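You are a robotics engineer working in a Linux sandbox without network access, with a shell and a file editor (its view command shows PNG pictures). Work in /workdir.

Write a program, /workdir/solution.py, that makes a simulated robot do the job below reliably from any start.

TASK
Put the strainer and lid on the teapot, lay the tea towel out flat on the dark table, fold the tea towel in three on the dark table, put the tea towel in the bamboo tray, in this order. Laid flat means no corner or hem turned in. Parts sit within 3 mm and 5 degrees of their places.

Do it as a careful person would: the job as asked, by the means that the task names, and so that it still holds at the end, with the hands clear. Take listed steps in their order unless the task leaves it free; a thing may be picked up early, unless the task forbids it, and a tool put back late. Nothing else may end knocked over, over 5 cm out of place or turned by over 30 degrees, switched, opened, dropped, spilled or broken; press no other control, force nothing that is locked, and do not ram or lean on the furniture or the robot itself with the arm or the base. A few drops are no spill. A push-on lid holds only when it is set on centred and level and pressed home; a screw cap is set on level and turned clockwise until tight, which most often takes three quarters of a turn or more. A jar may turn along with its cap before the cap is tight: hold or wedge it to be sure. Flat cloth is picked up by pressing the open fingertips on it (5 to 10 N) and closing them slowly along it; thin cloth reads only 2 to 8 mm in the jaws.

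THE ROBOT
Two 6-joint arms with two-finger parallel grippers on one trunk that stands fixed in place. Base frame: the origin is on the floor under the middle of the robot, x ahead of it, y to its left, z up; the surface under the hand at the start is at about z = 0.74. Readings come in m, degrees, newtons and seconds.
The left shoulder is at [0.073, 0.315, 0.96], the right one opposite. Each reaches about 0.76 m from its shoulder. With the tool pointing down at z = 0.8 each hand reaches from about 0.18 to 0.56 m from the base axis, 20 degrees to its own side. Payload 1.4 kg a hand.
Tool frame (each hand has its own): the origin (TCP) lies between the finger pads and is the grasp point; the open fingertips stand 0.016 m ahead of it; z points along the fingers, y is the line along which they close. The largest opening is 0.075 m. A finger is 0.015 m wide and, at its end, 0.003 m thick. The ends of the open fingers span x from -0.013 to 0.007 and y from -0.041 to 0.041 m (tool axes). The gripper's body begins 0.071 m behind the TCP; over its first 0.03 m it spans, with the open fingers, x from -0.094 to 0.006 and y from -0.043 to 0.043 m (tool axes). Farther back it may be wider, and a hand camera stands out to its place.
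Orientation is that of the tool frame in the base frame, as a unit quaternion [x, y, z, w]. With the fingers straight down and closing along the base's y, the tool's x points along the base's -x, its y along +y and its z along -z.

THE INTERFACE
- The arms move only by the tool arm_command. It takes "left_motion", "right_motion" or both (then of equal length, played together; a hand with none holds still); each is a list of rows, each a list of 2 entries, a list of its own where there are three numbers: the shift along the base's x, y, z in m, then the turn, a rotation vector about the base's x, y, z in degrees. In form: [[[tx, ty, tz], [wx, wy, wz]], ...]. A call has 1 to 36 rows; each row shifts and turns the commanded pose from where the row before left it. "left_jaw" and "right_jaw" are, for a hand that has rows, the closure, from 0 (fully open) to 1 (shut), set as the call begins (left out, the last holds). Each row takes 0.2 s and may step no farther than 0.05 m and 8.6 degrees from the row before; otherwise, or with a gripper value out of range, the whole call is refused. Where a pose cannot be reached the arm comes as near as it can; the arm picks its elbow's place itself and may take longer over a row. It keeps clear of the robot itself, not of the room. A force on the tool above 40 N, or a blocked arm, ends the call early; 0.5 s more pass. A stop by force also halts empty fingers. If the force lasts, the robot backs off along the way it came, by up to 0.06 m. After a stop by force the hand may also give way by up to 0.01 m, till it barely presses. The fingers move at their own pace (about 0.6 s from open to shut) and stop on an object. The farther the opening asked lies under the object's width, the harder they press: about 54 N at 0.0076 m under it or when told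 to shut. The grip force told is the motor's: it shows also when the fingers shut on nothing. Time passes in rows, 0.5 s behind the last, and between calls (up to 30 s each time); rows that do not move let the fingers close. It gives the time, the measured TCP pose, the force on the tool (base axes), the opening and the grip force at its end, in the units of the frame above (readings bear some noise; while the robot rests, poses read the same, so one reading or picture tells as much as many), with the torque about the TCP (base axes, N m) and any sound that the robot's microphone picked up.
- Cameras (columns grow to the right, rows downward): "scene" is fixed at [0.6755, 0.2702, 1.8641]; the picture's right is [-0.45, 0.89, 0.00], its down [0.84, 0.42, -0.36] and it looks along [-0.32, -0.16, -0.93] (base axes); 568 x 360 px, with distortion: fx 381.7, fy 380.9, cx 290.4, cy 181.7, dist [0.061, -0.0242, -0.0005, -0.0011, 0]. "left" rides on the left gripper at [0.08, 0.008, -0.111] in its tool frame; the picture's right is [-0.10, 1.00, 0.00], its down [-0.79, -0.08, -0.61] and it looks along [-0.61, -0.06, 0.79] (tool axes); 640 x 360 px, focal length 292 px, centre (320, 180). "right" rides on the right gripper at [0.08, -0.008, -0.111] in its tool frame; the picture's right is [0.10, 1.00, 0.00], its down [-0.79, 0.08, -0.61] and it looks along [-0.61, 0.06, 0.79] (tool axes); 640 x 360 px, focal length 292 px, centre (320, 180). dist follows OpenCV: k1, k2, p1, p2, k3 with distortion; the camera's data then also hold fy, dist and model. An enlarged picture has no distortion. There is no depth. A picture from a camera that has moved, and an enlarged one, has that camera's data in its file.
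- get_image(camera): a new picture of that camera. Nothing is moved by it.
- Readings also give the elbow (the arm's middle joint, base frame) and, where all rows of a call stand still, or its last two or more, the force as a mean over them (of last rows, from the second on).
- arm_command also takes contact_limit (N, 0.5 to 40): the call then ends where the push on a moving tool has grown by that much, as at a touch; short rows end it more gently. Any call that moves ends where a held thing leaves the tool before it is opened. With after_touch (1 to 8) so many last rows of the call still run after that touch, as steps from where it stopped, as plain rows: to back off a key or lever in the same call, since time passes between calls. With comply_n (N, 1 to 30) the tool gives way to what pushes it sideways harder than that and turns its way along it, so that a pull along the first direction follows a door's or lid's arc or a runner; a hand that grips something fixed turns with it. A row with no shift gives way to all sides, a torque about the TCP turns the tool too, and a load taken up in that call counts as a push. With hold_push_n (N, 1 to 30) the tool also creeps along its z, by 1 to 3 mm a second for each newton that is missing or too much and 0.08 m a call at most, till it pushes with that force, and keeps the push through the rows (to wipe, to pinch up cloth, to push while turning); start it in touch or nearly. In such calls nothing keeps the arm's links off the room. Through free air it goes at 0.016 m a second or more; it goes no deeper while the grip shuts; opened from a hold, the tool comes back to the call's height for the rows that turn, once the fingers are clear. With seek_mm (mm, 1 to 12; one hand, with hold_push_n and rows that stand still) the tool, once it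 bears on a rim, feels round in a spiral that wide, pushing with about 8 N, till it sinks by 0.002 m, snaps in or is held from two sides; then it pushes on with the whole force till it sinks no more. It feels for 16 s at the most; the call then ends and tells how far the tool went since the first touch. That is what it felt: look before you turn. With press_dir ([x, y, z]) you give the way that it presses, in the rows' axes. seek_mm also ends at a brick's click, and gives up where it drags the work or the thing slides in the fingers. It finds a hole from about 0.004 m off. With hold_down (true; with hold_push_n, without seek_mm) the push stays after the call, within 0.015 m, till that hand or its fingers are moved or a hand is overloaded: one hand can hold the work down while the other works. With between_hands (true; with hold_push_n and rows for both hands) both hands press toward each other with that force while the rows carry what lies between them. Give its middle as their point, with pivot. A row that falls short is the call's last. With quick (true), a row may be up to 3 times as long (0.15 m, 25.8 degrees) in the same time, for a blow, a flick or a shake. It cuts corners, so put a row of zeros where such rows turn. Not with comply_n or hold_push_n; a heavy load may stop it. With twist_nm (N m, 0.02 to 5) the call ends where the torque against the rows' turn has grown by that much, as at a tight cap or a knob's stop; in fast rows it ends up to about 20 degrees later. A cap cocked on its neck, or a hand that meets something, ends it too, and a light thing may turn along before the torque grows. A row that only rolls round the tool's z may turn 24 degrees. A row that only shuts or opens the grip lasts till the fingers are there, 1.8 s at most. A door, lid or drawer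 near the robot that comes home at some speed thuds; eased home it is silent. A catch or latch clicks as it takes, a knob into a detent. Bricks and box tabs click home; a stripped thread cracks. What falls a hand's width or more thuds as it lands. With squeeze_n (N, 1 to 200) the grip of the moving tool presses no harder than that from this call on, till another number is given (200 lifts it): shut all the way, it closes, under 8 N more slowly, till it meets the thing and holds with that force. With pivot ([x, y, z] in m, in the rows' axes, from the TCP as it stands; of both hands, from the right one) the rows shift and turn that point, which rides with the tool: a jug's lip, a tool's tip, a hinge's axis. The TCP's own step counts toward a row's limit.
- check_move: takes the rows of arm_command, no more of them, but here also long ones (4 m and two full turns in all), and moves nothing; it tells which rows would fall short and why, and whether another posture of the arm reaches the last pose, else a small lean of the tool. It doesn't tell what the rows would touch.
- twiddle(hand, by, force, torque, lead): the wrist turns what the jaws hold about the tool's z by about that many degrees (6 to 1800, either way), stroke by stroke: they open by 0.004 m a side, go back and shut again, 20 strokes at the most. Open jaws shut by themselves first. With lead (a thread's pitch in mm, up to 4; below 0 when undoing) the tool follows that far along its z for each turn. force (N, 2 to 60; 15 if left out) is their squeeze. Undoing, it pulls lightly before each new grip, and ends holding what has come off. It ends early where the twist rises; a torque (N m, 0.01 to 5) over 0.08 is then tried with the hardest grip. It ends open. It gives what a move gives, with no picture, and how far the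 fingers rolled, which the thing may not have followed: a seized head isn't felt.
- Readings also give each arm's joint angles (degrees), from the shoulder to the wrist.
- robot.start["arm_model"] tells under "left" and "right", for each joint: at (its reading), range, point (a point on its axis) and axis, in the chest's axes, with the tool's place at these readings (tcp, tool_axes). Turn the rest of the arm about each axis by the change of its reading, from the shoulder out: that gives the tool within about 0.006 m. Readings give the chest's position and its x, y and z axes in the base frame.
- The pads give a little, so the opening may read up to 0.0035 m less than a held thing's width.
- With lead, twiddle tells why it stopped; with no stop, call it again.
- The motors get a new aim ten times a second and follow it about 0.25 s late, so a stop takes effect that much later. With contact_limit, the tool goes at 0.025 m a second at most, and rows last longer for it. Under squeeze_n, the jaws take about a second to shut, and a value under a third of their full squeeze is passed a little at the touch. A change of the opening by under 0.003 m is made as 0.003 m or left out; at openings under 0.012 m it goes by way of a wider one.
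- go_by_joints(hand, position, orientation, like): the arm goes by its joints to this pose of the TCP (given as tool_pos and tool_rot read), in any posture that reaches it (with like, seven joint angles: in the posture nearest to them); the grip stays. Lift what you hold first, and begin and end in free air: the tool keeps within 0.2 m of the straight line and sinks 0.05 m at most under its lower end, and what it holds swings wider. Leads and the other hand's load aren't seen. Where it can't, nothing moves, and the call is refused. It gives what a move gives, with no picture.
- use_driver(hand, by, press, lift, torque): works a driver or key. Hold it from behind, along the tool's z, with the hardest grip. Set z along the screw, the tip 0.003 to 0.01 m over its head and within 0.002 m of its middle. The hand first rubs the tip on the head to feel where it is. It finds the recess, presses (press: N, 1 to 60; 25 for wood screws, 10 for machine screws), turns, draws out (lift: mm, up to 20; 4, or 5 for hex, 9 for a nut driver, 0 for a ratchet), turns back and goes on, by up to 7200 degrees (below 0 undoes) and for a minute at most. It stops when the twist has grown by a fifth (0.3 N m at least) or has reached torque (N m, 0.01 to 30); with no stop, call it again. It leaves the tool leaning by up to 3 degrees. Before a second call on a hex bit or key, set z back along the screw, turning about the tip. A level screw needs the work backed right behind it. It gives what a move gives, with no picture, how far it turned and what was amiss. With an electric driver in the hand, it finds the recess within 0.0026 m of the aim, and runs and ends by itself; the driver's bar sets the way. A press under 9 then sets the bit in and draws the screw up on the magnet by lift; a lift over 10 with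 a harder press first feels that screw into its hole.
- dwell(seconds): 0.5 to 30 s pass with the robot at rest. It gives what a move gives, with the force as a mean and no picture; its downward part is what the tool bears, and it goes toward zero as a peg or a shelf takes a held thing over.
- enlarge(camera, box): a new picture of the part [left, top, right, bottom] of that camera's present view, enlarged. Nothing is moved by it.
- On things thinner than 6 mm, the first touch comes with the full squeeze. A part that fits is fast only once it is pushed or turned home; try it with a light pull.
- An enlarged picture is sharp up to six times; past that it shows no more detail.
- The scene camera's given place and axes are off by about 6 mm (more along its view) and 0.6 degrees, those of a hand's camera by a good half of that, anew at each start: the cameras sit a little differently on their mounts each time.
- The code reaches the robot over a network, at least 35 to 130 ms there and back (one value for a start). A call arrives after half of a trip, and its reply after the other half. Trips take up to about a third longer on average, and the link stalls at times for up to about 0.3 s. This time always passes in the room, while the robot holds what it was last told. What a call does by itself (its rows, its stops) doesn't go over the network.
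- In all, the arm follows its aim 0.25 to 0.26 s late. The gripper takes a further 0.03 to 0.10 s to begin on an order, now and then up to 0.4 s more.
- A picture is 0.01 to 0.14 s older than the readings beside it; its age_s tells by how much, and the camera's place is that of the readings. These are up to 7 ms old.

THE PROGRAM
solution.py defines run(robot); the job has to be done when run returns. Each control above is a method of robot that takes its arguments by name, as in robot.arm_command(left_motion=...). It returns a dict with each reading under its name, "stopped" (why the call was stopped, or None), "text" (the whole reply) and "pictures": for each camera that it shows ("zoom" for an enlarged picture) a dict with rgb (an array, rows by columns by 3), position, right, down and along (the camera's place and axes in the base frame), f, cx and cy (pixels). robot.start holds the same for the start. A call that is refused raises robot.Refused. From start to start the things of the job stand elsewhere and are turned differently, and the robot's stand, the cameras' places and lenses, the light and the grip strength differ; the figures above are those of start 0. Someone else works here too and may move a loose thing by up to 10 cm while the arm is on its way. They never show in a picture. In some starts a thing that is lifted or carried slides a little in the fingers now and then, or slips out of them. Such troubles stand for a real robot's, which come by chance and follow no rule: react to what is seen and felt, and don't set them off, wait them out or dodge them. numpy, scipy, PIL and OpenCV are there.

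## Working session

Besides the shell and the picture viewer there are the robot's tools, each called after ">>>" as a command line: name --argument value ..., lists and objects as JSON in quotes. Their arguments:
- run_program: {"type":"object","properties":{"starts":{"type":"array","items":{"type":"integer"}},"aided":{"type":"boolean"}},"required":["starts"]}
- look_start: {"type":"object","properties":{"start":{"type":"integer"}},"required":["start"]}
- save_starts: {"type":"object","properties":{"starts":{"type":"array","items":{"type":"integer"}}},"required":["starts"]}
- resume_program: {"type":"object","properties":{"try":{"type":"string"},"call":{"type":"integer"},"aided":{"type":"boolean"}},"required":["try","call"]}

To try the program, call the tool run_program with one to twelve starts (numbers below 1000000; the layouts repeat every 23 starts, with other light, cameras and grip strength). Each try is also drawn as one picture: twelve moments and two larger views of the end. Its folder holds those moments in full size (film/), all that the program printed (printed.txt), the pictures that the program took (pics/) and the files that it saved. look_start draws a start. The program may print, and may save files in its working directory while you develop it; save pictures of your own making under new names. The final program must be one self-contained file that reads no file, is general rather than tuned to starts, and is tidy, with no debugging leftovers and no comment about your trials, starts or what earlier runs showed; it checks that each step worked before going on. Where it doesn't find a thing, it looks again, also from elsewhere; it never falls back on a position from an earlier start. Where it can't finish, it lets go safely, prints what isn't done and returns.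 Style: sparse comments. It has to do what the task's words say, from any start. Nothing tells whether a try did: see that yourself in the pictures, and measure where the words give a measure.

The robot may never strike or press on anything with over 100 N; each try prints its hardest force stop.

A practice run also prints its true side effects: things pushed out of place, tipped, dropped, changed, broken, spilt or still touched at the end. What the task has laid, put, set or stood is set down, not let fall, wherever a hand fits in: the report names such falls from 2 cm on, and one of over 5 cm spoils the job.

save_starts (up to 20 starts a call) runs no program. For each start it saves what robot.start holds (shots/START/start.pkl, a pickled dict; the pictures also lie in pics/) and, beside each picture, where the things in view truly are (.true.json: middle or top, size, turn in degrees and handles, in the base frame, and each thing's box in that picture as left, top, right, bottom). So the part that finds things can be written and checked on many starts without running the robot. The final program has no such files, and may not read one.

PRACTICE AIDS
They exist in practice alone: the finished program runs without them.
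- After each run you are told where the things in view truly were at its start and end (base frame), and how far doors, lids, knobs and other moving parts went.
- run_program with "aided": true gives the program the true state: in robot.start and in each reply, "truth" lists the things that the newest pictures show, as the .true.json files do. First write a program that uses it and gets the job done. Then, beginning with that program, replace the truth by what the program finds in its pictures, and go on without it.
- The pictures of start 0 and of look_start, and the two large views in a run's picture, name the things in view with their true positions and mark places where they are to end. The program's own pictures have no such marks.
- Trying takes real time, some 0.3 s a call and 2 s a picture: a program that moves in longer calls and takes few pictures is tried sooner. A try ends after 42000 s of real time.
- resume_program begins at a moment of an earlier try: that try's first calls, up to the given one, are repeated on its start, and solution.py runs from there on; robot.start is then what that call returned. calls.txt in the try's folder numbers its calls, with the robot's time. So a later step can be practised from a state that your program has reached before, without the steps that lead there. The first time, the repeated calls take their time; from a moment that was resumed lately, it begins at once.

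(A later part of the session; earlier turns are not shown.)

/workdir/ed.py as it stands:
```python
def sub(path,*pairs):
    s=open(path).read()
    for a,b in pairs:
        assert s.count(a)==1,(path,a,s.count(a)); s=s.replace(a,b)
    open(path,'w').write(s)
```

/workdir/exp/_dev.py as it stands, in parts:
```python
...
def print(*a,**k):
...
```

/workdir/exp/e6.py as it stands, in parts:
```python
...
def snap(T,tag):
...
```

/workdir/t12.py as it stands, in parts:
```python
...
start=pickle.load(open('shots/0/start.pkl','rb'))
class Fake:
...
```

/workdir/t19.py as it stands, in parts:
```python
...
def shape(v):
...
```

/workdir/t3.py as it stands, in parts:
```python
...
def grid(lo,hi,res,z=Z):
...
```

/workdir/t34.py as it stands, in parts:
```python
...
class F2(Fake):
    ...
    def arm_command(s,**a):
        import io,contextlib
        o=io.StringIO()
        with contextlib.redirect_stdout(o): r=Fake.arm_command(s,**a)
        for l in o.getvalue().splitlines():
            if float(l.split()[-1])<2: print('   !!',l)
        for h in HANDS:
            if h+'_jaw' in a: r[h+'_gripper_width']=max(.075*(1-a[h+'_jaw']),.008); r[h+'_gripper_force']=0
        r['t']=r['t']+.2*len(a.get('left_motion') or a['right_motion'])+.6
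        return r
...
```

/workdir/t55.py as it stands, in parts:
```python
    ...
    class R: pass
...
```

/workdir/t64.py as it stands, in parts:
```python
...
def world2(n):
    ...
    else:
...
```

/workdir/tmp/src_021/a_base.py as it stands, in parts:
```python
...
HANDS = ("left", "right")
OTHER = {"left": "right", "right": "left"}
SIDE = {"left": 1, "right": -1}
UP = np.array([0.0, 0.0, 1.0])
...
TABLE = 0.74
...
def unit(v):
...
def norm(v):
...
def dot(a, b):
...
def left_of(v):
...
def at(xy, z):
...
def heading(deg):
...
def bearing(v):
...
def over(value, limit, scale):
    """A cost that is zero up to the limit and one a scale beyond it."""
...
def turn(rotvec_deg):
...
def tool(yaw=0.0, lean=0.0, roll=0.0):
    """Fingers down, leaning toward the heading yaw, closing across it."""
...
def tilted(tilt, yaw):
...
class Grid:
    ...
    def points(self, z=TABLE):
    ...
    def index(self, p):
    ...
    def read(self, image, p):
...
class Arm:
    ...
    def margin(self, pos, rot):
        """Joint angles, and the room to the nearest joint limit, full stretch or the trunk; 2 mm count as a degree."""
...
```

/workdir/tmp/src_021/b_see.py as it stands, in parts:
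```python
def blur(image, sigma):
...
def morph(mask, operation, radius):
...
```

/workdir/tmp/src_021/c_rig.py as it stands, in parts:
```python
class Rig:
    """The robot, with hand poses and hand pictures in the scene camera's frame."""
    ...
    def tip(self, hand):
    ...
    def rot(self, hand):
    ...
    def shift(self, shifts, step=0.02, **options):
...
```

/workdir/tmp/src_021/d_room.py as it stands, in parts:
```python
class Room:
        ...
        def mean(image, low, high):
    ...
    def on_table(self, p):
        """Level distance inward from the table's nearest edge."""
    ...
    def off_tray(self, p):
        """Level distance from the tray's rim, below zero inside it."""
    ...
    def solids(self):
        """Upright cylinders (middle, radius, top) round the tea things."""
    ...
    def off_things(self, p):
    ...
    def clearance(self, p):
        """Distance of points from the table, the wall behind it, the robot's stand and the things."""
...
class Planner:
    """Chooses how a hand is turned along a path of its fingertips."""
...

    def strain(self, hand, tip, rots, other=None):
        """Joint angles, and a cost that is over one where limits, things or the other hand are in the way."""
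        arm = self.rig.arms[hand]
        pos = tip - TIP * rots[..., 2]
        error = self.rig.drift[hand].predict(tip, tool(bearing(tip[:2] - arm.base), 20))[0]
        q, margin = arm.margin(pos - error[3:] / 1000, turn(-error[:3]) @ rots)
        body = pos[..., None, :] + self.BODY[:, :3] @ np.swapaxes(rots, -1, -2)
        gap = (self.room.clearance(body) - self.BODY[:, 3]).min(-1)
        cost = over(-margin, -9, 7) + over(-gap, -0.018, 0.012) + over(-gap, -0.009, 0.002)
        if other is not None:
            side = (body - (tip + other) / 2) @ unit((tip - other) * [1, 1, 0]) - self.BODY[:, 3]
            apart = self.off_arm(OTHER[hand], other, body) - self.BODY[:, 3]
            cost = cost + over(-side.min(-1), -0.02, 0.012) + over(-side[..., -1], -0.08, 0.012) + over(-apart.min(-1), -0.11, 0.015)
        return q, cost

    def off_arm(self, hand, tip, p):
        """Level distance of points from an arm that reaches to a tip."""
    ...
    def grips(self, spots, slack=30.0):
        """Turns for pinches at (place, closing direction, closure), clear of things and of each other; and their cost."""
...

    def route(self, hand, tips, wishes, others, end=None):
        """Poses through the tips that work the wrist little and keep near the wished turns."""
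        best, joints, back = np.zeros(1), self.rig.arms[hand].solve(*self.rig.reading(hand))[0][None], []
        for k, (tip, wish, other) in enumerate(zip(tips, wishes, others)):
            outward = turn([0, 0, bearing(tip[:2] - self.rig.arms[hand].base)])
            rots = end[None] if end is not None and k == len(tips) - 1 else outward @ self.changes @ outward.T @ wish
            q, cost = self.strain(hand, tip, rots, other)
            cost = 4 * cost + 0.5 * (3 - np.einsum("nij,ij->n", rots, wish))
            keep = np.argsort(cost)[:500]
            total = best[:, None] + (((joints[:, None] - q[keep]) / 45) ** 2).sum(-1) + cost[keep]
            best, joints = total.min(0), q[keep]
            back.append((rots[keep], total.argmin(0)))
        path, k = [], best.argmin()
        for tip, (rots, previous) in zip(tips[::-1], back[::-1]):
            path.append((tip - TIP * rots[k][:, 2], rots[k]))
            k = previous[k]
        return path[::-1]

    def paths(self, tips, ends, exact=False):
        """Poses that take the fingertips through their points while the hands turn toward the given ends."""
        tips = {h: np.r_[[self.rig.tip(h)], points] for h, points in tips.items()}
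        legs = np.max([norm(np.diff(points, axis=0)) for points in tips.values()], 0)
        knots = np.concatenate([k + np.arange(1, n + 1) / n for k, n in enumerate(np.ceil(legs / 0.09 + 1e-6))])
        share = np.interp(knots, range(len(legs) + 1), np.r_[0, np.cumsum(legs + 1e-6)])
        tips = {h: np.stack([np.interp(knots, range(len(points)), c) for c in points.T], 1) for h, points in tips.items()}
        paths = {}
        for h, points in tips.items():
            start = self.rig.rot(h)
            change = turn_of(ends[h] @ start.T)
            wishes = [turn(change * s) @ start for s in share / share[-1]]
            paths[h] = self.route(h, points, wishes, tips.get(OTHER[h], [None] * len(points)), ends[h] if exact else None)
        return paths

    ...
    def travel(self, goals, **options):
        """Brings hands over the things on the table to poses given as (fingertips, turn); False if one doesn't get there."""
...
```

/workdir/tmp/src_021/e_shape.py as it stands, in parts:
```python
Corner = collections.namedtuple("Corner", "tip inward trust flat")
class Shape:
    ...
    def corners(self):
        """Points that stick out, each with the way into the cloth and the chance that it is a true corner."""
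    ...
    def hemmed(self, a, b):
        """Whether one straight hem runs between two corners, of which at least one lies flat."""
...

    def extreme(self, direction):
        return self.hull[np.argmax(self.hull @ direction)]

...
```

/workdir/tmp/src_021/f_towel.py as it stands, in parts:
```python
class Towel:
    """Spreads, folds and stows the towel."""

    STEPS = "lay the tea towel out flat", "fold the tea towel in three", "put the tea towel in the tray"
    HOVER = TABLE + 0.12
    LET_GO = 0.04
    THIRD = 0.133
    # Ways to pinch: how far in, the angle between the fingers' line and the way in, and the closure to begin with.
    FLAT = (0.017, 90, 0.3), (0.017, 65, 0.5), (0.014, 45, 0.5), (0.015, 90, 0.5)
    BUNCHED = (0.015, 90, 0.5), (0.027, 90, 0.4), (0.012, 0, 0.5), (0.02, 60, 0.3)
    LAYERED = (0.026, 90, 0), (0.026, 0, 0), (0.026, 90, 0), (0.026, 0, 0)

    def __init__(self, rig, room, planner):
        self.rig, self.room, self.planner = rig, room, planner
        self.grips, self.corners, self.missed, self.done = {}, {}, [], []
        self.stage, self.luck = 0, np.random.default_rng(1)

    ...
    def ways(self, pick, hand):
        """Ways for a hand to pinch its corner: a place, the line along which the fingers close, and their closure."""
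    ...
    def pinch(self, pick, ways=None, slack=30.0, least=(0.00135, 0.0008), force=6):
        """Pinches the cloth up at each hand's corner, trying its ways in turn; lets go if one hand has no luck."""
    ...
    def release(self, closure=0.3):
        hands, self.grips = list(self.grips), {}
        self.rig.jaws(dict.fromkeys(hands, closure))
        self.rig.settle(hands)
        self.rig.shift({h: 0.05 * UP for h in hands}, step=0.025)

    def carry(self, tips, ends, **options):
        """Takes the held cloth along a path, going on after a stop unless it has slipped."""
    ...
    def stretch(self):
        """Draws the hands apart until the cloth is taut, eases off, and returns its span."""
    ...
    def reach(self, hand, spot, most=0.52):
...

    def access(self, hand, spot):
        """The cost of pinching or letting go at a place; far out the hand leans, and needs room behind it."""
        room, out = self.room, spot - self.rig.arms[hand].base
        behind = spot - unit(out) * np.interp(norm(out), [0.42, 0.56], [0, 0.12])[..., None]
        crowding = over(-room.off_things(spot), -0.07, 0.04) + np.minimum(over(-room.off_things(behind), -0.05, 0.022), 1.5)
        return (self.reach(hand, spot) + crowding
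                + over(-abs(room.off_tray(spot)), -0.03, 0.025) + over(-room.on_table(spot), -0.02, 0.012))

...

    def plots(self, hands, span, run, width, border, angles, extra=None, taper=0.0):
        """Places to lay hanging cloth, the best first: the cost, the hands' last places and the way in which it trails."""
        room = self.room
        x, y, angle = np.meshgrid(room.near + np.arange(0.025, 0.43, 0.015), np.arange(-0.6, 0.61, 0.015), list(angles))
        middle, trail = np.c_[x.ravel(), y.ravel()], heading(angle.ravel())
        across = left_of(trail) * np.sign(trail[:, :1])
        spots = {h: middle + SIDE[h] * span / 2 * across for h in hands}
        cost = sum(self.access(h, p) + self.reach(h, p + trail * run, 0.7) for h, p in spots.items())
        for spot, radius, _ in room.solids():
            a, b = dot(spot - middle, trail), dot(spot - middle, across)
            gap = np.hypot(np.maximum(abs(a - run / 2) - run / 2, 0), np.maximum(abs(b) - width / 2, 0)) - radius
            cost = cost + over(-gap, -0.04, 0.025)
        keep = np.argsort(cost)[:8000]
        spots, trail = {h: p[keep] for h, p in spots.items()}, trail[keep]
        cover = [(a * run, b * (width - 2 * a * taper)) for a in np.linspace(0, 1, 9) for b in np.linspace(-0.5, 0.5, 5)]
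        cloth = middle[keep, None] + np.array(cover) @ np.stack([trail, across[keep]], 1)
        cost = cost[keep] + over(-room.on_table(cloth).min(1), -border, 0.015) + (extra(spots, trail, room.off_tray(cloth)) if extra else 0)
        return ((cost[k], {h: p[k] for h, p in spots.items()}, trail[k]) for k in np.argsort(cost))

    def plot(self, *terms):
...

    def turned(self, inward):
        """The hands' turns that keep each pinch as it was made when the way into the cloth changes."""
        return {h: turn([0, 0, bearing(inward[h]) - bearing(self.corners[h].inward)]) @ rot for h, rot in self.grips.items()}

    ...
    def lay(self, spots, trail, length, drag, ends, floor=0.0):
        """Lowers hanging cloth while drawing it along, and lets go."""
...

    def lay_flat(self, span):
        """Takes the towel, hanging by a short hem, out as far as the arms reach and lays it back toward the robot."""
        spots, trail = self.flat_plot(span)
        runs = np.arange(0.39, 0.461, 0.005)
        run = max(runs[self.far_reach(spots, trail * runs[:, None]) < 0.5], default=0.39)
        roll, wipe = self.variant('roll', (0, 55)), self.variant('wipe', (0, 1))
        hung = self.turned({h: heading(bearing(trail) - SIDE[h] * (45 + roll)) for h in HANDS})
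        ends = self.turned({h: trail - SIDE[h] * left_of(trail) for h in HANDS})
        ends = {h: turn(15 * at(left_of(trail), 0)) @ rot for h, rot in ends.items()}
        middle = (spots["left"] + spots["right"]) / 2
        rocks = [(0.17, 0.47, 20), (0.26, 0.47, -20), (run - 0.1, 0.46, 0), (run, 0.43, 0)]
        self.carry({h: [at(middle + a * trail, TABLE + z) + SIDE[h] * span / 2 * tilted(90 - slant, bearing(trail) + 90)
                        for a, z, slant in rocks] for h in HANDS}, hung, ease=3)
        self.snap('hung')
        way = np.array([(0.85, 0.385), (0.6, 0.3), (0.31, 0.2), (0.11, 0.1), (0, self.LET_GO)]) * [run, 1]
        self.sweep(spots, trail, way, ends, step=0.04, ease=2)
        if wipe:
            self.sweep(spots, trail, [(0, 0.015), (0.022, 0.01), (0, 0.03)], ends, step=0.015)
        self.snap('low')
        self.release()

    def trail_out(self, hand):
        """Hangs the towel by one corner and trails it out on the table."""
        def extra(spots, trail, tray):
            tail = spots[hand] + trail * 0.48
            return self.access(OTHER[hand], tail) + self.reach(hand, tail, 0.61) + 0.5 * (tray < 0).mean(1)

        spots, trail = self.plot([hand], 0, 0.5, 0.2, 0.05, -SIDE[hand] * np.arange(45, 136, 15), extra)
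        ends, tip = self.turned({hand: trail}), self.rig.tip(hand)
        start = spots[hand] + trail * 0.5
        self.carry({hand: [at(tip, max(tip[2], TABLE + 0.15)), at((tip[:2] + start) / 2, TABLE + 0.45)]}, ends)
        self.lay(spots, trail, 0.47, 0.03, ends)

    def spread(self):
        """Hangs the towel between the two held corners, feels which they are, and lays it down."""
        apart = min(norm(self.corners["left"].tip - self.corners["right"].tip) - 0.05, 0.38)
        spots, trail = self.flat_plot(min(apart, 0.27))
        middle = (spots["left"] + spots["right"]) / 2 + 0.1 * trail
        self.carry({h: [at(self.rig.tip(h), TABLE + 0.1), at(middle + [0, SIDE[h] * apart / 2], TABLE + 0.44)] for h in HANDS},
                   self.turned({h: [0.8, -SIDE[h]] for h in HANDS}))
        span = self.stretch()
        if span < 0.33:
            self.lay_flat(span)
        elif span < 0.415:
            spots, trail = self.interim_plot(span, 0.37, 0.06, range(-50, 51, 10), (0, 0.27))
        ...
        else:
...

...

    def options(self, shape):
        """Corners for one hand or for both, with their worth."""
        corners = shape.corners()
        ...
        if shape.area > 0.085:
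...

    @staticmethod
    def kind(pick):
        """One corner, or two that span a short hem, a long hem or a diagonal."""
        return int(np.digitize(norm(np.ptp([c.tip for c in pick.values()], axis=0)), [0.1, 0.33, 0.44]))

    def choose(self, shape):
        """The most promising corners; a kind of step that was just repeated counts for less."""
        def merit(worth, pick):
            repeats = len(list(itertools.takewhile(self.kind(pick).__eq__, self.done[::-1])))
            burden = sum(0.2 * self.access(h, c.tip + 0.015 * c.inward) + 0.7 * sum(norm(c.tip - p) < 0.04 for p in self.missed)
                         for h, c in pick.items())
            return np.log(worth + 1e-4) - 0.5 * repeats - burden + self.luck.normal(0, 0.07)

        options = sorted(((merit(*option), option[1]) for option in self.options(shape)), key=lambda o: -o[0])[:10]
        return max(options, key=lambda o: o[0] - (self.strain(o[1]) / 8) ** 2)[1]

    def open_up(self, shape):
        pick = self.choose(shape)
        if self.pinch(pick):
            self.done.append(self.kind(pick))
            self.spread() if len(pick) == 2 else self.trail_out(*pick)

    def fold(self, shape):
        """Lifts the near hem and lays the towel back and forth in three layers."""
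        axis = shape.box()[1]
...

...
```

```bash
cd /workdir && cat > tmp/p1.py <<'E'
from ed import sub
import re
s=open('src/f_towel.py').read()
def cut(a,b,new):
    global s
    i=s.index(a); j=s.index(b,i); s=s[:i]+new+s[j:]
s=s.replace("FLAT = (0.017, 90, 0.3), (0.017, 65, 0.5), (0.014, 45, 0.5), (0.015, 90, 0.5)","FLAT = (0.015, 90, 0.5), (0.017, 65, 0.5), (0.014, 45, 0.5), (0.017, 90, 0.3)")
s=s.replace("""        self.rig.shift({h: 0.05 * UP for h in hands}, step=0.025)""","""        self.rig.shift({h: 0.02 * UP - 0.035 * self.rig.rot(h)[:, 2] for h in hands}, step=0.025)""")
cut("    def access(","    def strain(",'''    def access(self, hand, spot, most=0.52):
        """The cost of pinching or letting go at a place; far out the hand leans, and needs room behind it."""
        room, out = self.room, spot - self.rig.arms[hand].base
        behind = spot - unit(out) * np.interp(norm(out), [0.42, 0.56], [0, 0.12])[..., None]
        crowding = over(-room.off_things(spot), -0.07, 0.04) + np.minimum(over(-room.off_things(behind), -0.05, 0.022), 1.5)
        return (self.reach(hand, spot, most) + crowding
                + over(-abs(room.off_tray(spot)), -0.03, 0.025) + over(-room.on_table(spot), -0.02, 0.012))

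''')
cut("    def plots(","    def turned(",'''    def plot(self, hands, span, run, width, border, angles, extra=None, judge=None, taper=0.0, most=0.52):
        """The best place to lay hanging cloth: the hands' last places, and the way in which it trails."""
        room = self.room
        x, y, angle = np.meshgrid(room.near + np.arange(0.025, 0.56, 0.015), np.arange(-0.6, 0.61, 0.015), list(angles))
        middle, trail = np.c_[x.ravel(), y.ravel()], heading(angle.ravel())
        across = left_of(trail) * np.sign(trail[:, :1])
        spots = {h: middle + SIDE[h] * span / 2 * across for h in hands}
        cost = sum(self.access(h, p, most) + self.reach(h, p + trail * run, 0.7) for h, p in spots.items())
        for spot, radius, _ in room.solids():
            a, b = dot(spot - middle, trail), dot(spot - middle, across)
            gap = np.hypot(np.maximum(abs(a - run / 2) - run / 2, 0), np.maximum(abs(b) - width / 2, 0)) - radius
            cost = cost + over(-gap, -0.04, 0.025)
        keep = np.argsort(cost)[:8000]
        spots, trail = {h: p[keep] for h, p in spots.items()}, trail[keep]
        cover = [(a * run, b * (width - 2 * a * taper)) for a in np.linspace(0, 1, 9) for b in np.linspace(-0.5, 0.5, 5)]
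        cloth = middle[keep, None] + np.array(cover) @ np.stack([trail, across[keep]], 1)
        cost = cost[keep] + over(-room.on_table(cloth).min(1), -border, 0.015) + (extra(spots, trail, room.off_tray(cloth)) if extra else 0)
        least = np.inf
        for k in np.argsort(cost)[:120:3]:
            place = {h: p[k] for h, p in spots.items()}, trail[k]
            if cost[k] < least and (total := cost[k] + (judge(*place) if judge else 0)) < least:
                least, best = total, place
        self.cost = least
        return best

    def flat_plot(self, span):
        """The place for laying the towel flat, away from the robot, by a short hem."""
        def extra(spots, trail, tray):
            return ((1 + trail[:, 0]) / 0.04 + over(-tray.min(1), -0.035, 0.02)
                    + sum(self.reach(h, p + self.RUN * trail) + 0.5 * self.access(h, p + 0.39 * trail) for h, p in spots.items()))

        def judge(spots, trail):
            return sum(self.planner.choices(h, at(p, TABLE + self.LET_GO), tool(bearing(-trail) + SIDE[h] * 45, 20),
                                            at(spots[OTHER[h]], TABLE + self.LET_GO))[2].min() for h, p in spots.items())

        return self.plot(HANDS, span, 0.4, 0.3, 0.025, range(156, 205, 4), extra, judge, most=0.7)

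    def interim_plot(self, span, run, border, angles, hems, taper=0.0):
        """A place where short hems, given by their ends along and across the trail, are easy to take next."""
        def picks(spots, trail, hem):
            middle, across = (spots["left"] + spots["right"]) / 2, unit(spots["left"] - spots["right"])
            a, b = (middle + p * trail + q * across for p, q in hem)
            along = unit(b - a)
            square = left_of(along) * np.sign(dot(left_of(along), middle + trail * run / 2 - a))[..., None]
            return [{h: Corner(a, unit(square + along), 1, True), OTHER[h]: Corner(b, unit(square - along), 1, True)} for h in HANDS]

        def burden(pick):
            return sum(self.access(h, c.tip) + over(-self.planner.off_arm(h, c.tip, pick[OTHER[h]].tip), -0.23, 0.03)
                       for h, c in pick.items())

        def extra(spots, trail, tray):
            costs = [np.min([burden(pick) for pick in picks(spots, trail, hem)], 0) for hem in hems]
            return np.min(costs, 0) + 0.3 * np.minimum(np.max(costs, 0), 6) + (tray < 0).mean(1)

        def judge(spots, trail):
            return self.strain(min((pick for hem in hems for pick in picks(spots, trail, hem)), key=burden))

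        return self.plot(HANDS, span, run, span + 0.03, border, angles, extra, judge, taper)

''')
cut("    def lay_flat(","    def trail_out(",'''    def hang(self, middle, trail, apart, ends):
        """Lifts the towel clear of the table between the hands, and returns its span."""
        across = left_of(trail) * np.sign(trail[0])
        self.carry({h: [at(self.rig.tip(h), TABLE + 0.1), at(middle + SIDE[h] * apart / 2 * across, TABLE + 0.44)] for h in HANDS}, ends, ease=3)
        return self.stretch()

    def lay_flat(self, span, ends):
        """Lays the towel, hanging near the robot by a short hem, out as far as it goes."""
        spots, trail = self.flat_plot(span)
        self.sweep(spots, trail, [(self.RUN, 0.425)], ends, ease=3)
        self.snap('hung')
        way = np.array([(0.91, 0.385), (0.63, 0.29), (0.31, 0.185), (0.11, 0.095), (0, self.LET_GO)]) * [self.RUN, 1]
        self.sweep(spots, trail, way, ends, step=0.04, ease=3)
        self.snap('low')
        self.release()

    def lay_end(self, span):
        """Lays the hem that hangs free where both hands can take it from behind, and the rest in pleats."""
        spots, trail = self.interim_plot(span, 0.21, 0.025, range(-40, 41, 8), [((0.21, 0.145), (0.21, -0.145))])
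        ends = self.turned({h: trail - SIDE[h] * left_of(trail) for h in HANDS})
        wedge = sum(SIDE[h] for h, c in self.corners.items() if c.flat)
        slant = wedge and wedge * self.variant('slant', (0, 22))
        middle = (spots["left"] + spots["right"]) / 2

        def sweep(way, **options):
            self.carry({h: [at(middle + a * trail, TABLE + z + abs(np.sin(np.radians(s))) * span / 2)
                            + SIDE[h] * span / 2 * tilted(90 - s, bearing(trail) + 90) for a, z, s in way] for h in HANDS}, ends, **options)

        sweep([(0.31, 0.43, slant)], ease=5)
        self.snap('hung')
        sweep([(0.24, 0.37, slant), (0.09, 0.3, 0), (0, 0.26, 0), (0.01, 0.19, 0), (0.11, 0.11, 0), (0.06, 0.06, 0), (0, 0.02, 0)], step=0.04, ease=2)
        self.release()

''')
cut("    def spread(","    def options(",'''    def spread(self, behind):
        """Hangs the towel between the two held corners, feels which they are, and lays it down."""
        apart = min(norm(self.corners["left"].tip - self.corners["right"].tip) - 0.05, 0.38)
        spots, trail = self.flat_plot(min(apart, 0.27))
        middle = (spots["left"] + spots["right"]) / 2
        if behind and apart < 0.28:
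            ends = self.turned({h: trail + SIDE[h] * left_of(trail) for h in HANDS})
            ends = {h: turn(at(40 * left_of(trail), 0)) @ rot for h, rot in ends.items()}
            span = self.hang(middle + self.RUN * trail, trail, apart, ends)
        else:
            span = self.hang(middle + 0.3 * trail, trail, apart, self.turned({h: [-0.8 if behind else 0.8, -SIDE[h]] for h in HANDS}))
        if span < 0.33:
            self.lay_flat(span, ends) if behind and apart < 0.28 else self.lay_end(span)
        elif span < 0.415:
            hems = [((0, s * span / 2), (0.27, s * span / 2)) for s in (1, -1)]
            spots, trail = self.interim_plot(span, 0.37, 0.06, range(-50, 51, 10), hems)
            self.lay(spots, trail, 0.29, 0.08, self.turned({h: trail - SIDE[h] * left_of(trail) for h in HANDS}), 0.025)
        else:
            hems = [((0, s * span / 2), (0.22, s * (span / 2 - 0.15))) for s in (1, -1)]
            spots, trail = self.interim_plot(span, 0.26, 0.015, range(140, 221, 10), hems, 0.15)
            self.lay(spots, trail, 0.23, 0.11, self.turned({h: SIDE[h] * left_of(trail) for h in HANDS}))

    def worth(self, shape, a, b):
        """How much hanging the towel between a left and a right corner should open it."""
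        apart, trust = norm(a.tip - b.tip), a.trust * b.trust
        behind = shape.behind(a, b)
        astride = np.interp(min((behind > 0.02).sum(), (behind < -0.02).sum()) * shape.grid.cell ** 2, [0.0003, 0.0015], [0, 1])
        crumpled = np.interp(shape.area, [0.048, 0.058], [1, 0])
        if apart > 0.44:
            return trust * (0.2 + 0.5 * max(crumpled, astride))
        if apart > 0.33:
            return trust * (0.1 + 0.65 * max(crumpled, astride * (shape.area < 0.064)))
        if not (0.245 < apart < 0.32 and shape.hemmed(a, b)):
            short = np.interp(apart, [0.19, 0.245, 0.25], [0.4 * crumpled, crumpled, 1])
            return 0.8 * trust * short * (1 - 0.7 * astride * (1 - crumpled)) * (0.5 if shape.area > 0.095 else 1)
        if a.flat and b.flat:
            return 3.0 if behind.mean() > 0 else 1.6
        if shape.area > 0.095:
            return 0.5
        return 1.3 * min(trust / 0.7, 1) * (1 if shape.on_top(a, b) else 0.6)

''')
cut("    @staticmethod\n    def kind(","    def fold(",'''    @staticmethod
    def kind(shape, pick):
        """One corner, or two that span a short hem (taken from before or behind), a long hem or a diagonal."""
        size = int(np.digitize(norm(np.ptp([c.tip for c in pick.values()], axis=0)), [0.1, 0.33, 0.44]))
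        return size, size > 0 and bool(shape.behind(*pick.values()).mean() > 0)

    def choose(self, shape):
        """The most promising corners; a kind of step that was just repeated counts for less."""
        def merit(worth, pick):
            repeats = len(list(itertools.takewhile(self.kind(shape, pick).__eq__, self.done[::-1])))
            burden = sum(0.2 * self.access(h, c.tip + 0.015 * c.inward) + 0.7 * sum(norm(c.tip - p) < 0.04 for p in self.missed)
                         for h, c in pick.items())
            return np.log(worth + 1e-4) - 0.5 * repeats - burden + self.luck.normal(0, 0.07)

        options = sorted(((merit(*option), option[1]) for option in self.options(shape)), key=lambda o: -o[0])[:10]
        return max(options, key=lambda o: o[0] - (self.strain(o[1]) / 8) ** 2)[1]

    def open_up(self, shape):
        pick = self.choose(shape)
        if self.pinch(pick):
            self.done.append(self.kind(shape, pick))
            self.spread(self.done[-1][1]) if len(pick) == 2 else self.trail_out(*pick)

''')
s=s.replace("    LET_GO = 0.04\n","    LET_GO = 0.04\n    RUN = 0.44\n")
open('src/f_towel.py','w').write(s)
sub('src/d_room.py',('''    def route(self, hand, tips, wishes, others, end=None):''','''    def choices(self, hand, tip, wish, other, exact=False):
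        """Turns of a hand at a tip, with their joint angles and a cost that grows away from the wished turn."""
        outward = turn([0, 0, bearing(tip[:2] - self.rig.arms[hand].base)])
        rots = wish[None] if exact else outward @ self.changes @ outward.T @ wish
        q, cost = self.strain(hand, tip, rots, other)
        return rots, q, 4 * cost + 0.5 * (3 - np.einsum("nij,ij->n", rots, wish))

    def route(self, hand, tips, wishes, others, exact):'''),
('''            outward = turn([0, 0, bearing(tip[:2] - self.rig.arms[hand].base)])
            rots = end[None] if end is not None and k == len(tips) - 1 else outward @ self.changes @ outward.T @ wish
            q, cost = self.strain(hand, tip, rots, other)
            cost = 4 * cost + 0.5 * (3 - np.einsum("nij,ij->n", rots, wish))
''','''            rots, q, cost = self.choices(hand, tip, wish, other, exact and k == len(tips) - 1)
'''),("ends[h] if exact else None)","exact)"))
sub('src/e_shape.py',('''    def extreme(self''','''    def behind(self, left, right):
        """How far each cell lies on the robot's side of the line between two hands' corners."""
        return (self.cells - left.tip) @ left_of(unit(left.tip - right.tip))

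    def on_top(self, a, b):
        """For cloth folded from corner to corner: whether the weave on top runs with the hem between two corners."""
        a, b = sorted((a, b), key=lambda c: c.flat)
        along = unit(b.tip - a.tip)
        probe = a.tip + 0.2 * along + 0.17 * left_of(along) * np.sign(left_of(along) @ (self.middle - a.tip))
        inside = (norm(self.grid.points()[..., :2] - probe) < 0.04) & morph(self.mask, cv2.MORPH_ERODE, 4)
        slope = np.tensordot([1, 1j], np.gradient(blur(self.dye, 1.5)), 1)[inside] / complex(*along)
        return abs(np.angle((slope ** 4 / (abs(slope) ** 2 + 1e-9)).sum(), deg=True)) < 42

    def extreme(self'''))
E
PYTHONPATH=.:$PYTHONPATH python3 tmp/p1.py; cat t12.py | head -50; grep -n "plot(" src/*.py
```

```text
# dry run with a fake robot: kinematic only, pictures from the start
from dev import *
import pickle
start=pickle.load(open('shots/0/start.pkl','rb'))
class Fake:
    def __init__(s): s.start=start; s.st=dict(start)
    def arm_command(s,**a):
        st=dict(s.st)
        for h in HANDS:
            if h+'_motion' in a:
                p=np.array(st[h+'_tool_pos']); R=Rotation.from_quat(st[h+'_tool_rot']).as_matrix()
                assert 1<=len(a[h+'_motion'])<=36
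                worst=99
                for t,w in a[h+'_motion']:
                    assert norm(t)<=.05 and norm(w)<=8.6,(t,w)
                    p=p+t; R=turn(w)@R; worst=min(worst,s.arms[h].margin(p,R)[1])
                print(h,len(a[h+'_motion']),p.round(3),R[:,2].round(2),'margin',round(worst,1))
                st[h+'_tool_pos']=p.tolist(); st[h+'_tool_rot']=Rotation.from_matrix(R).as_quat().tolist()
        st['stopped']=None; st['text']=''; s.st=st; return st
    def get_image(s,camera): return dict(s.st,pictures=start['pictures'])
    def enlarge(s,camera,box): return dict(s.st,pictures={'zoom':start['pictures'][camera]})
    def dwell(s,seconds): return s.st
if __name__=='__main__':
    import builtins
    src=open('solution.py').read().replace("with open('log.txt','a') as f: _b.print(*a,**k,file=f)","_b.print(*a,**k)").replace("'log.pkl'","'tmp/log.pkl'").replace("f'ck_","f'tmp/ck_").replace("'moves.txt'","'tmp/moves.txt'").replace("'texts.txt'","'tmp/texts.txt'")
    g={}; exec(compile(src,'solution.py','exec'),g)
    start['truth']=json.load(open('shots/0/pics/000_scene.true.json'))['things']; start['stopped']=None; start['text']=''
    f=Fake(); f.arms={h:Arm(start['arm_model'][h],np.array(start['chest position'])) for h in HANDS}
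    g['Rig'].learn=lambda *a,**k:None
    t=time.time(); g['run'](f); print(time.time()-t)
src/f_towel.py:133:            spots = self.plot(list(self.grips), 0.2 * (len(self.grips) - 1), 0.2, 0.2, 0.1, range(-90, 91, 30))[0]
src/f_towel.py:170:    def plot(self, hands, span, run, width, border, angles, extra=None, judge=None, taper=0.0, most=0.52):
src/f_towel.py:195:    def flat_plot(self, span):
src/f_towel.py:205:        return self.plot(HANDS, span, 0.4, 0.3, 0.025, range(156, 205, 4), extra, judge, most=0.7)
src/f_towel.py:207:    def interim_plot(self, span, run, border, angles, hems, taper=0.0):
src/f_towel.py:227:        return self.plot(HANDS, span, run, span + 0.03, border, angles, extra, judge, taper)
src/f_towel.py:253:        spots, trail = self.flat_plot(span)
src/f_towel.py:263:        spots, trail = self.interim_plot(span, 0.21, 0.025, range(-40, 41, 8), [((0.21, 0.145), (0.21, -0.145))])
src/f_towel.py:284:        spots, trail = self.plot([hand], 0, 0.5, 0.2, 0.05, -SIDE[hand] * np.arange(45, 136, 15), extra)
src/f_towel.py:293:        spots, trail = self.flat_plot(min(apart, 0.27))
src/f_towel.py:305:            spots, trail = self.interim_plot(span, 0.37, 0.06, range(-50, 51, 10), hems)
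src/f_towel.py:309:            spots, trail = self.interim_plot(span, 0.26, 0.015, range(140, 221, 10), hems, 0.15)
```

```bash
cd /workdir && python3 - <<'E'
from ed import sub
sub('src/f_towel.py',("return size, size > 0 and bool(","return size, size == 1 and bool("),("if behind and apart < 0.28:","if behind:"),("if behind and apart < 0.28 else","if behind else"))
E
cat > t66.py <<'E'
# kinematics of S (lay_end), far pinch and A (lay_flat) on all layouts
from t12 import *
from t64 import world2
import io,contextlib
def setup(n):
    rig0,room,_=world2(n); start.update(rig0.robot.start); start['stopped']=None; start['text']=''
    f=Fake(); f.arms=rig0.arms; rig=Rig(f); P=Planner(rig,room); T=Towel(rig,room,P); rig.width=lambda h:.002
    W=[]; ac=f.arm_command
    def g(**a):
        P0={h:(np.array(f.st[h+'_tool_pos']),Rotation.from_quat(f.st[h+'_tool_rot']).as_matrix()) for h in HANDS}
        for k in range(len(a.get('left_motion') or a['right_motion'])):
            P0={h:(P0[h][0]+a[h+'_motion'][k][0],turn(a[h+'_motion'][k][1])@P0[h][1]) if h+'_motion' in a else P0[h] for h in HANDS}
            body=[(room.clearance(p+P.BODY[:,:3]@R.T)-P.BODY[:,3]).min() for p,R in P0.values()]
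            W.append((norm(np.subtract(*[p+R@f.arms[h].wrist for h,(p,R) in P0.items()])),min(f.arms[h].margin(*P0[h])[1] for h in HANDS),min(body)))
        return ac(**a)
    f.arm_command=g
    return rig,room,P,T,W
if __name__=='__main__':
  for n in map(int,sys.argv[1:]) if sys.argv[1:] else range(23):
    rig,room,P,T,W=setup(n); out=[]; t0=time.time()
    def snap(t):
        out.append(f"{t} {rig.tip('left')[:2].round(2)} z"+' '.join(str(rig.rot(h)[:,2].round(1)) for h in HANDS)+' in'+' '.join(str((rig.rot(h)@T.grips[h].T@at(T.corners[h].inward,0)).round(1)) for h in HANDS))
    T.snap=snap; T.stretch=lambda:.276; T.variant=lambda n,o:o[-1]
    def take(pick):
        rots,c=P.grips({h:T.ways(pick,h)[0] for h in HANDS}); T.corners=pick
        P.travel({h:(at(pick[h].tip+.015*pick[h].inward,TABLE),rots[h]) for h in HANDS}); T.grips=rots; W.clear()
        return f"grip {c:.1f} "+' '.join('ang%.0f lean%.0f'%(np.degrees(np.arccos(abs(rots[h][:2,1]@pick[h].inward))),np.degrees(np.arccos(-rots[h][2,2]))) for h in HANDS)
    with contextlib.redirect_stdout(io.StringIO()):
        spots,trail=T.interim_plot(.276,0.21,0.025,range(-40,41,8),[((0.21,0.145),(0.21,-0.145))]); c1=T.cost
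        take({h:Corner(spots[h]+.04*trail,unit(trail-SIDE[h]*left_of(trail)),1,h=='left') for h in HANDS}); T.spread(False); w1=np.min(W,0).round(3); n1=len(W)
        g=take({h:Corner(spots[h]+.21*trail,unit(-trail-SIDE[h]*left_of(trail)),1,True) for h in HANDS}); T.spread(True); w2=np.min(W,0).round(3)
        s2,t2=T.flat_plot(.276)
    print(n,f"S {c1:.1f} {spots['left'].round(2)} {bearing(trail):.0f} {w1} n{n1} | {g} | A {T.cost:.1f} {s2['left'].round(2)} {bearing(-t2):.0f} {w2} n{len(W)} cpu{time.time()-t0:.0f}")
    if sys.argv[1:]: print('    '+'\n    '.join(out))
E
python3 t66.py
```

```text
0 S 0.4 [0.27 0.14] 0 [0.238 8.388 0.04 ] n46 | grip 0.2 ang90 lean0 ang90 lean0 | A 0.7 [0.71 0.14] -0 [0.317 9.011 0.043] n39 cpu5
1 S 0.5 [0.28 0.08] 0 [0.238 9.263 0.05 ] n47 | grip 0.3 ang90 lean10 ang90 lean0 | A 1.8 [ 0.7  -0.01] -0 [0.295 0.501 0.017] n41 cpu4
2 S 0.4 [0.28 0.14] 0 [0.238 9.41  0.042] n47 | grip 0.2 ang90 lean0 ang90 lean0 | A 0.6 [0.71 0.15] -0 [0.317 8.518 0.047] n39 cpu6
3 S 0.7 [ 0.27 -0.03] 8 [0.239 8.323 0.026] n46 | grip 0.7 ang83 lean0 ang88 lean0 | A 0.8 [0.72 0.05] 4 [0.32  9.683 0.021] n37 cpu2
4 S 0.4 [0.28 0.2 ] 0 [ 0.238 10.908  0.045] n47 | grip 0.2 ang90 lean0 ang90 lean0 | A 6.8 [0.7  0.06] -0 [ 0.287 -0.573  0.013] n41 cpu3
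5 S 0.4 [0.28 0.09] 0 [ 0.238 11.384  0.046] n46 | grip 0.2 ang90 lean0 ang90 lean0 | A 0.6 [0.72 0.14] -0 [0.317 9.439 0.054] n39 cpu4
6 S 0.5 [0.28 0.08] 0 [ 0.238 10.511  0.045] n46 | grip 0.3 ang90 lean10 ang90 lean0 | A 0.6 [0.71 0.09] -0 [0.295 7.779 0.044] n38 cpu4
7 S 0.5 [0.31 0.11] 0 [ 0.238 11.077  0.054] n48 | grip 0.2 ang85 lean0 ang90 lean0 | A 0.7 [0.72 0.11] -0 [0.32  8.253 0.049] n39 cpu4
8 S 1.1 [0.32 0.08] 0 [0.238 8.14  0.04 ] n47 | grip 1.0 ang70 lean20 ang90 lean0 | A 0.9 [0.73 0.09] -0 [0.289 8.963 0.03 ] n40 cpu2
9 S 0.4 [0.28 0.14] 0 [0.238 9.273 0.048] n47 | grip 0.2 ang90 lean0 ang90 lean0 | A 0.6 [0.72 0.14] -0 [0.317 8.689 0.054] n40 cpu5
10 S 0.4 [0.28 0.14] 0 [0.238 8.915 0.041] n46 | grip 0.2 ang90 lean0 ang90 lean0 | A 0.6 [0.71 0.15] -0 [0.317 8.504 0.043] n39 cpu5
11 S 0.4 [0.29 0.14] 0 [0.238 8.446 0.043] n46 | grip 0.2 ang90 lean0 ang90 lean0 | A 0.7 [0.72 0.15] -0 [0.308 7.11  0.037] n39 cpu2
12 S 0.7 [0.33 0.14] 0 [0.238 9.866 0.044] n47 | grip 0.3 ang90 lean10 ang90 lean10 | A 0.8 [0.74 0.14] -0 [0.271 8.17  0.037] n37 cpu3
13 S 0.4 [0.27 0.14] 0 [0.238 9.038 0.049] n46 | grip 0.2 ang90 lean0 ang90 lean0 | A 0.7 [0.72 0.14] -0 [0.315 7.521 0.04 ] n37 cpu3
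14 S 0.4 [0.28 0.08] 0 [ 0.238 10.54   0.046] n46 | grip 0.2 ang90 lean0 ang90 lean0 | A 0.9 [0.73 0.06] -0 [0.317 8.531 0.036] n39 cpu3
15 S 0.4 [0.29 0.14] 0 [ 0.238 11.525  0.052] n50 | grip 0.2 ang90 lean0 ang90 lean0 | A 16.2 [ 0.69 -0.03] 8 [ 0.272 -3.751  0.005] n44 cpu5
16 S 0.4 [0.27 0.14] 0 [0.238 8.401 0.04 ] n46 | grip 0.2 ang90 lean0 ang90 lean0 | A 0.6 [0.71 0.15] -0 [0.315 8.421 0.045] n39 cpu6
17 S 0.5 [0.3  0.08] 0 [ 0.238 11.07   0.056] n48 | grip 0.3 ang90 lean10 ang90 lean0 | A 0.8 [0.72 0.05] -0 [0.295 8.584 0.03 ] n38 cpu3
18 S 0.6 [0.33 0.17] 0 [0.238 8.076 0.056] n47 | grip 0.3 ang85 lean0 ang90 lean10 | A 0.8 [0.73 0.14] -0 [0.297 7.67  0.043] n39 cpu3
19 S 0.4 [0.28 0.14] 0 [ 0.238 10.189  0.045] n47 | grip 0.2 ang90 lean0 ang90 lean0 | A 0.6 [0.71 0.14] -0 [0.317 9.387 0.054] n39 cpu5
20 S 5.8 [ 0.27 -0.16] 24 [0.263 8.356 0.024] n50 | grip 3.1 ang46 lean24 ang89 lean10 | A 2.3 [ 0.71 -0.04] 4 [0.292 1.411 0.037] n41 cpu4
21 S 5.2 [ 0.32 -0.04] 8 [ 0.239 10.36   0.036] n47 | grip 2.2 ang52 lean30 ang88 lean10 | A 1.5 [ 0.73 -0.01] -0 [0.264 6.384 0.017] n41 cpu3
22 S 0.5 [0.31 0.14] 0 [0.238 9.347 0.051] n48 | grip 0.2 ang90 lean0 ang90 lean0 | A 0.6 [0.71 0.12] -0 [0.317 9.843 0.031] n39 cpu4
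```

```bash
cd /workdir && cat > t67.py <<'E'
from t66 import *
for n in (4,15):
    rig,room,P,T,W=setup(n); res=[]
    for ang in range(-24,25,8):
      for x in np.arange(.66,.76,.02):
        for y in np.arange(-.26,0,.015):
            f=heading(ang); m=np.array([x,y]); sp={h:m+SIDE[h]*.138*left_of(f) for h in HANDS}
            cloth=m+np.array([(-a,b) for a in np.linspace(-.01,.4,12) for b in(-.146,.146)])@np.array([f,left_of(f)])
            cl=(room.on_table(cloth).min(),room.off_tray(cloth).min(),room.off_things(cloth).min())
            if min(cl)<.012: continue
            c=[sum(P.choices(h,at(p-a*f,TABLE+z),tool(ang+SIDE[h]*45,20),at(sp[OTHER[h]]-a*f,TABLE+z))[2].min() for h,p in sp.items()) for a,z in((0,.04),(0,.07),(.05,.095),(.44,.425))]
            res.append((c[0]+c[3],ang,x,y,np.round(c,1),np.round(cl,3)))
    res.sort(key=lambda r:r[0]); print(n,len(res))
    for r in res[:6]: print('  ',r[1],round(r[2],2),round(r[3],3),*r[4:])
E
python3 t67.py
```

```text
4 4
   -8 0.66 -0.08 [1.4 0.2 0.1 8.4] [0.05  0.018 0.015]
   -8 0.74 -0.095 [9.9 0.7 0.3 0.4] [0.014 0.014 0.017]
   0 0.72 -0.065 [9.9 0.7 0.2 0.5] [0.054 0.023 0.013]
   0 0.68 -0.065 [19.   0.3  0.1  7.8] [0.086 0.023 0.012]
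15 50
   8 0.68 -0.17 [1.5 0.5 0.2 6.5] [0.018 0.015 0.024]
   8 0.7 -0.17 [5.5 0.6 0.3 2.5] [0.038 0.015 0.03 ]
   -24 0.72 -0.005 [8.6 1.3 0.6 0.5] [0.041 0.247 0.015]
   8 0.7 -0.155 [8.  0.6 0.3 2.3] [0.038 0.03  0.015]
   -24 0.74 -0.005 [10.5  1.7  0.9  0.5] [0.021 0.249 0.023]
   0 0.72 -0.2 [11.2  1.9  0.4  2.1] [0.074 0.039 0.044]
```

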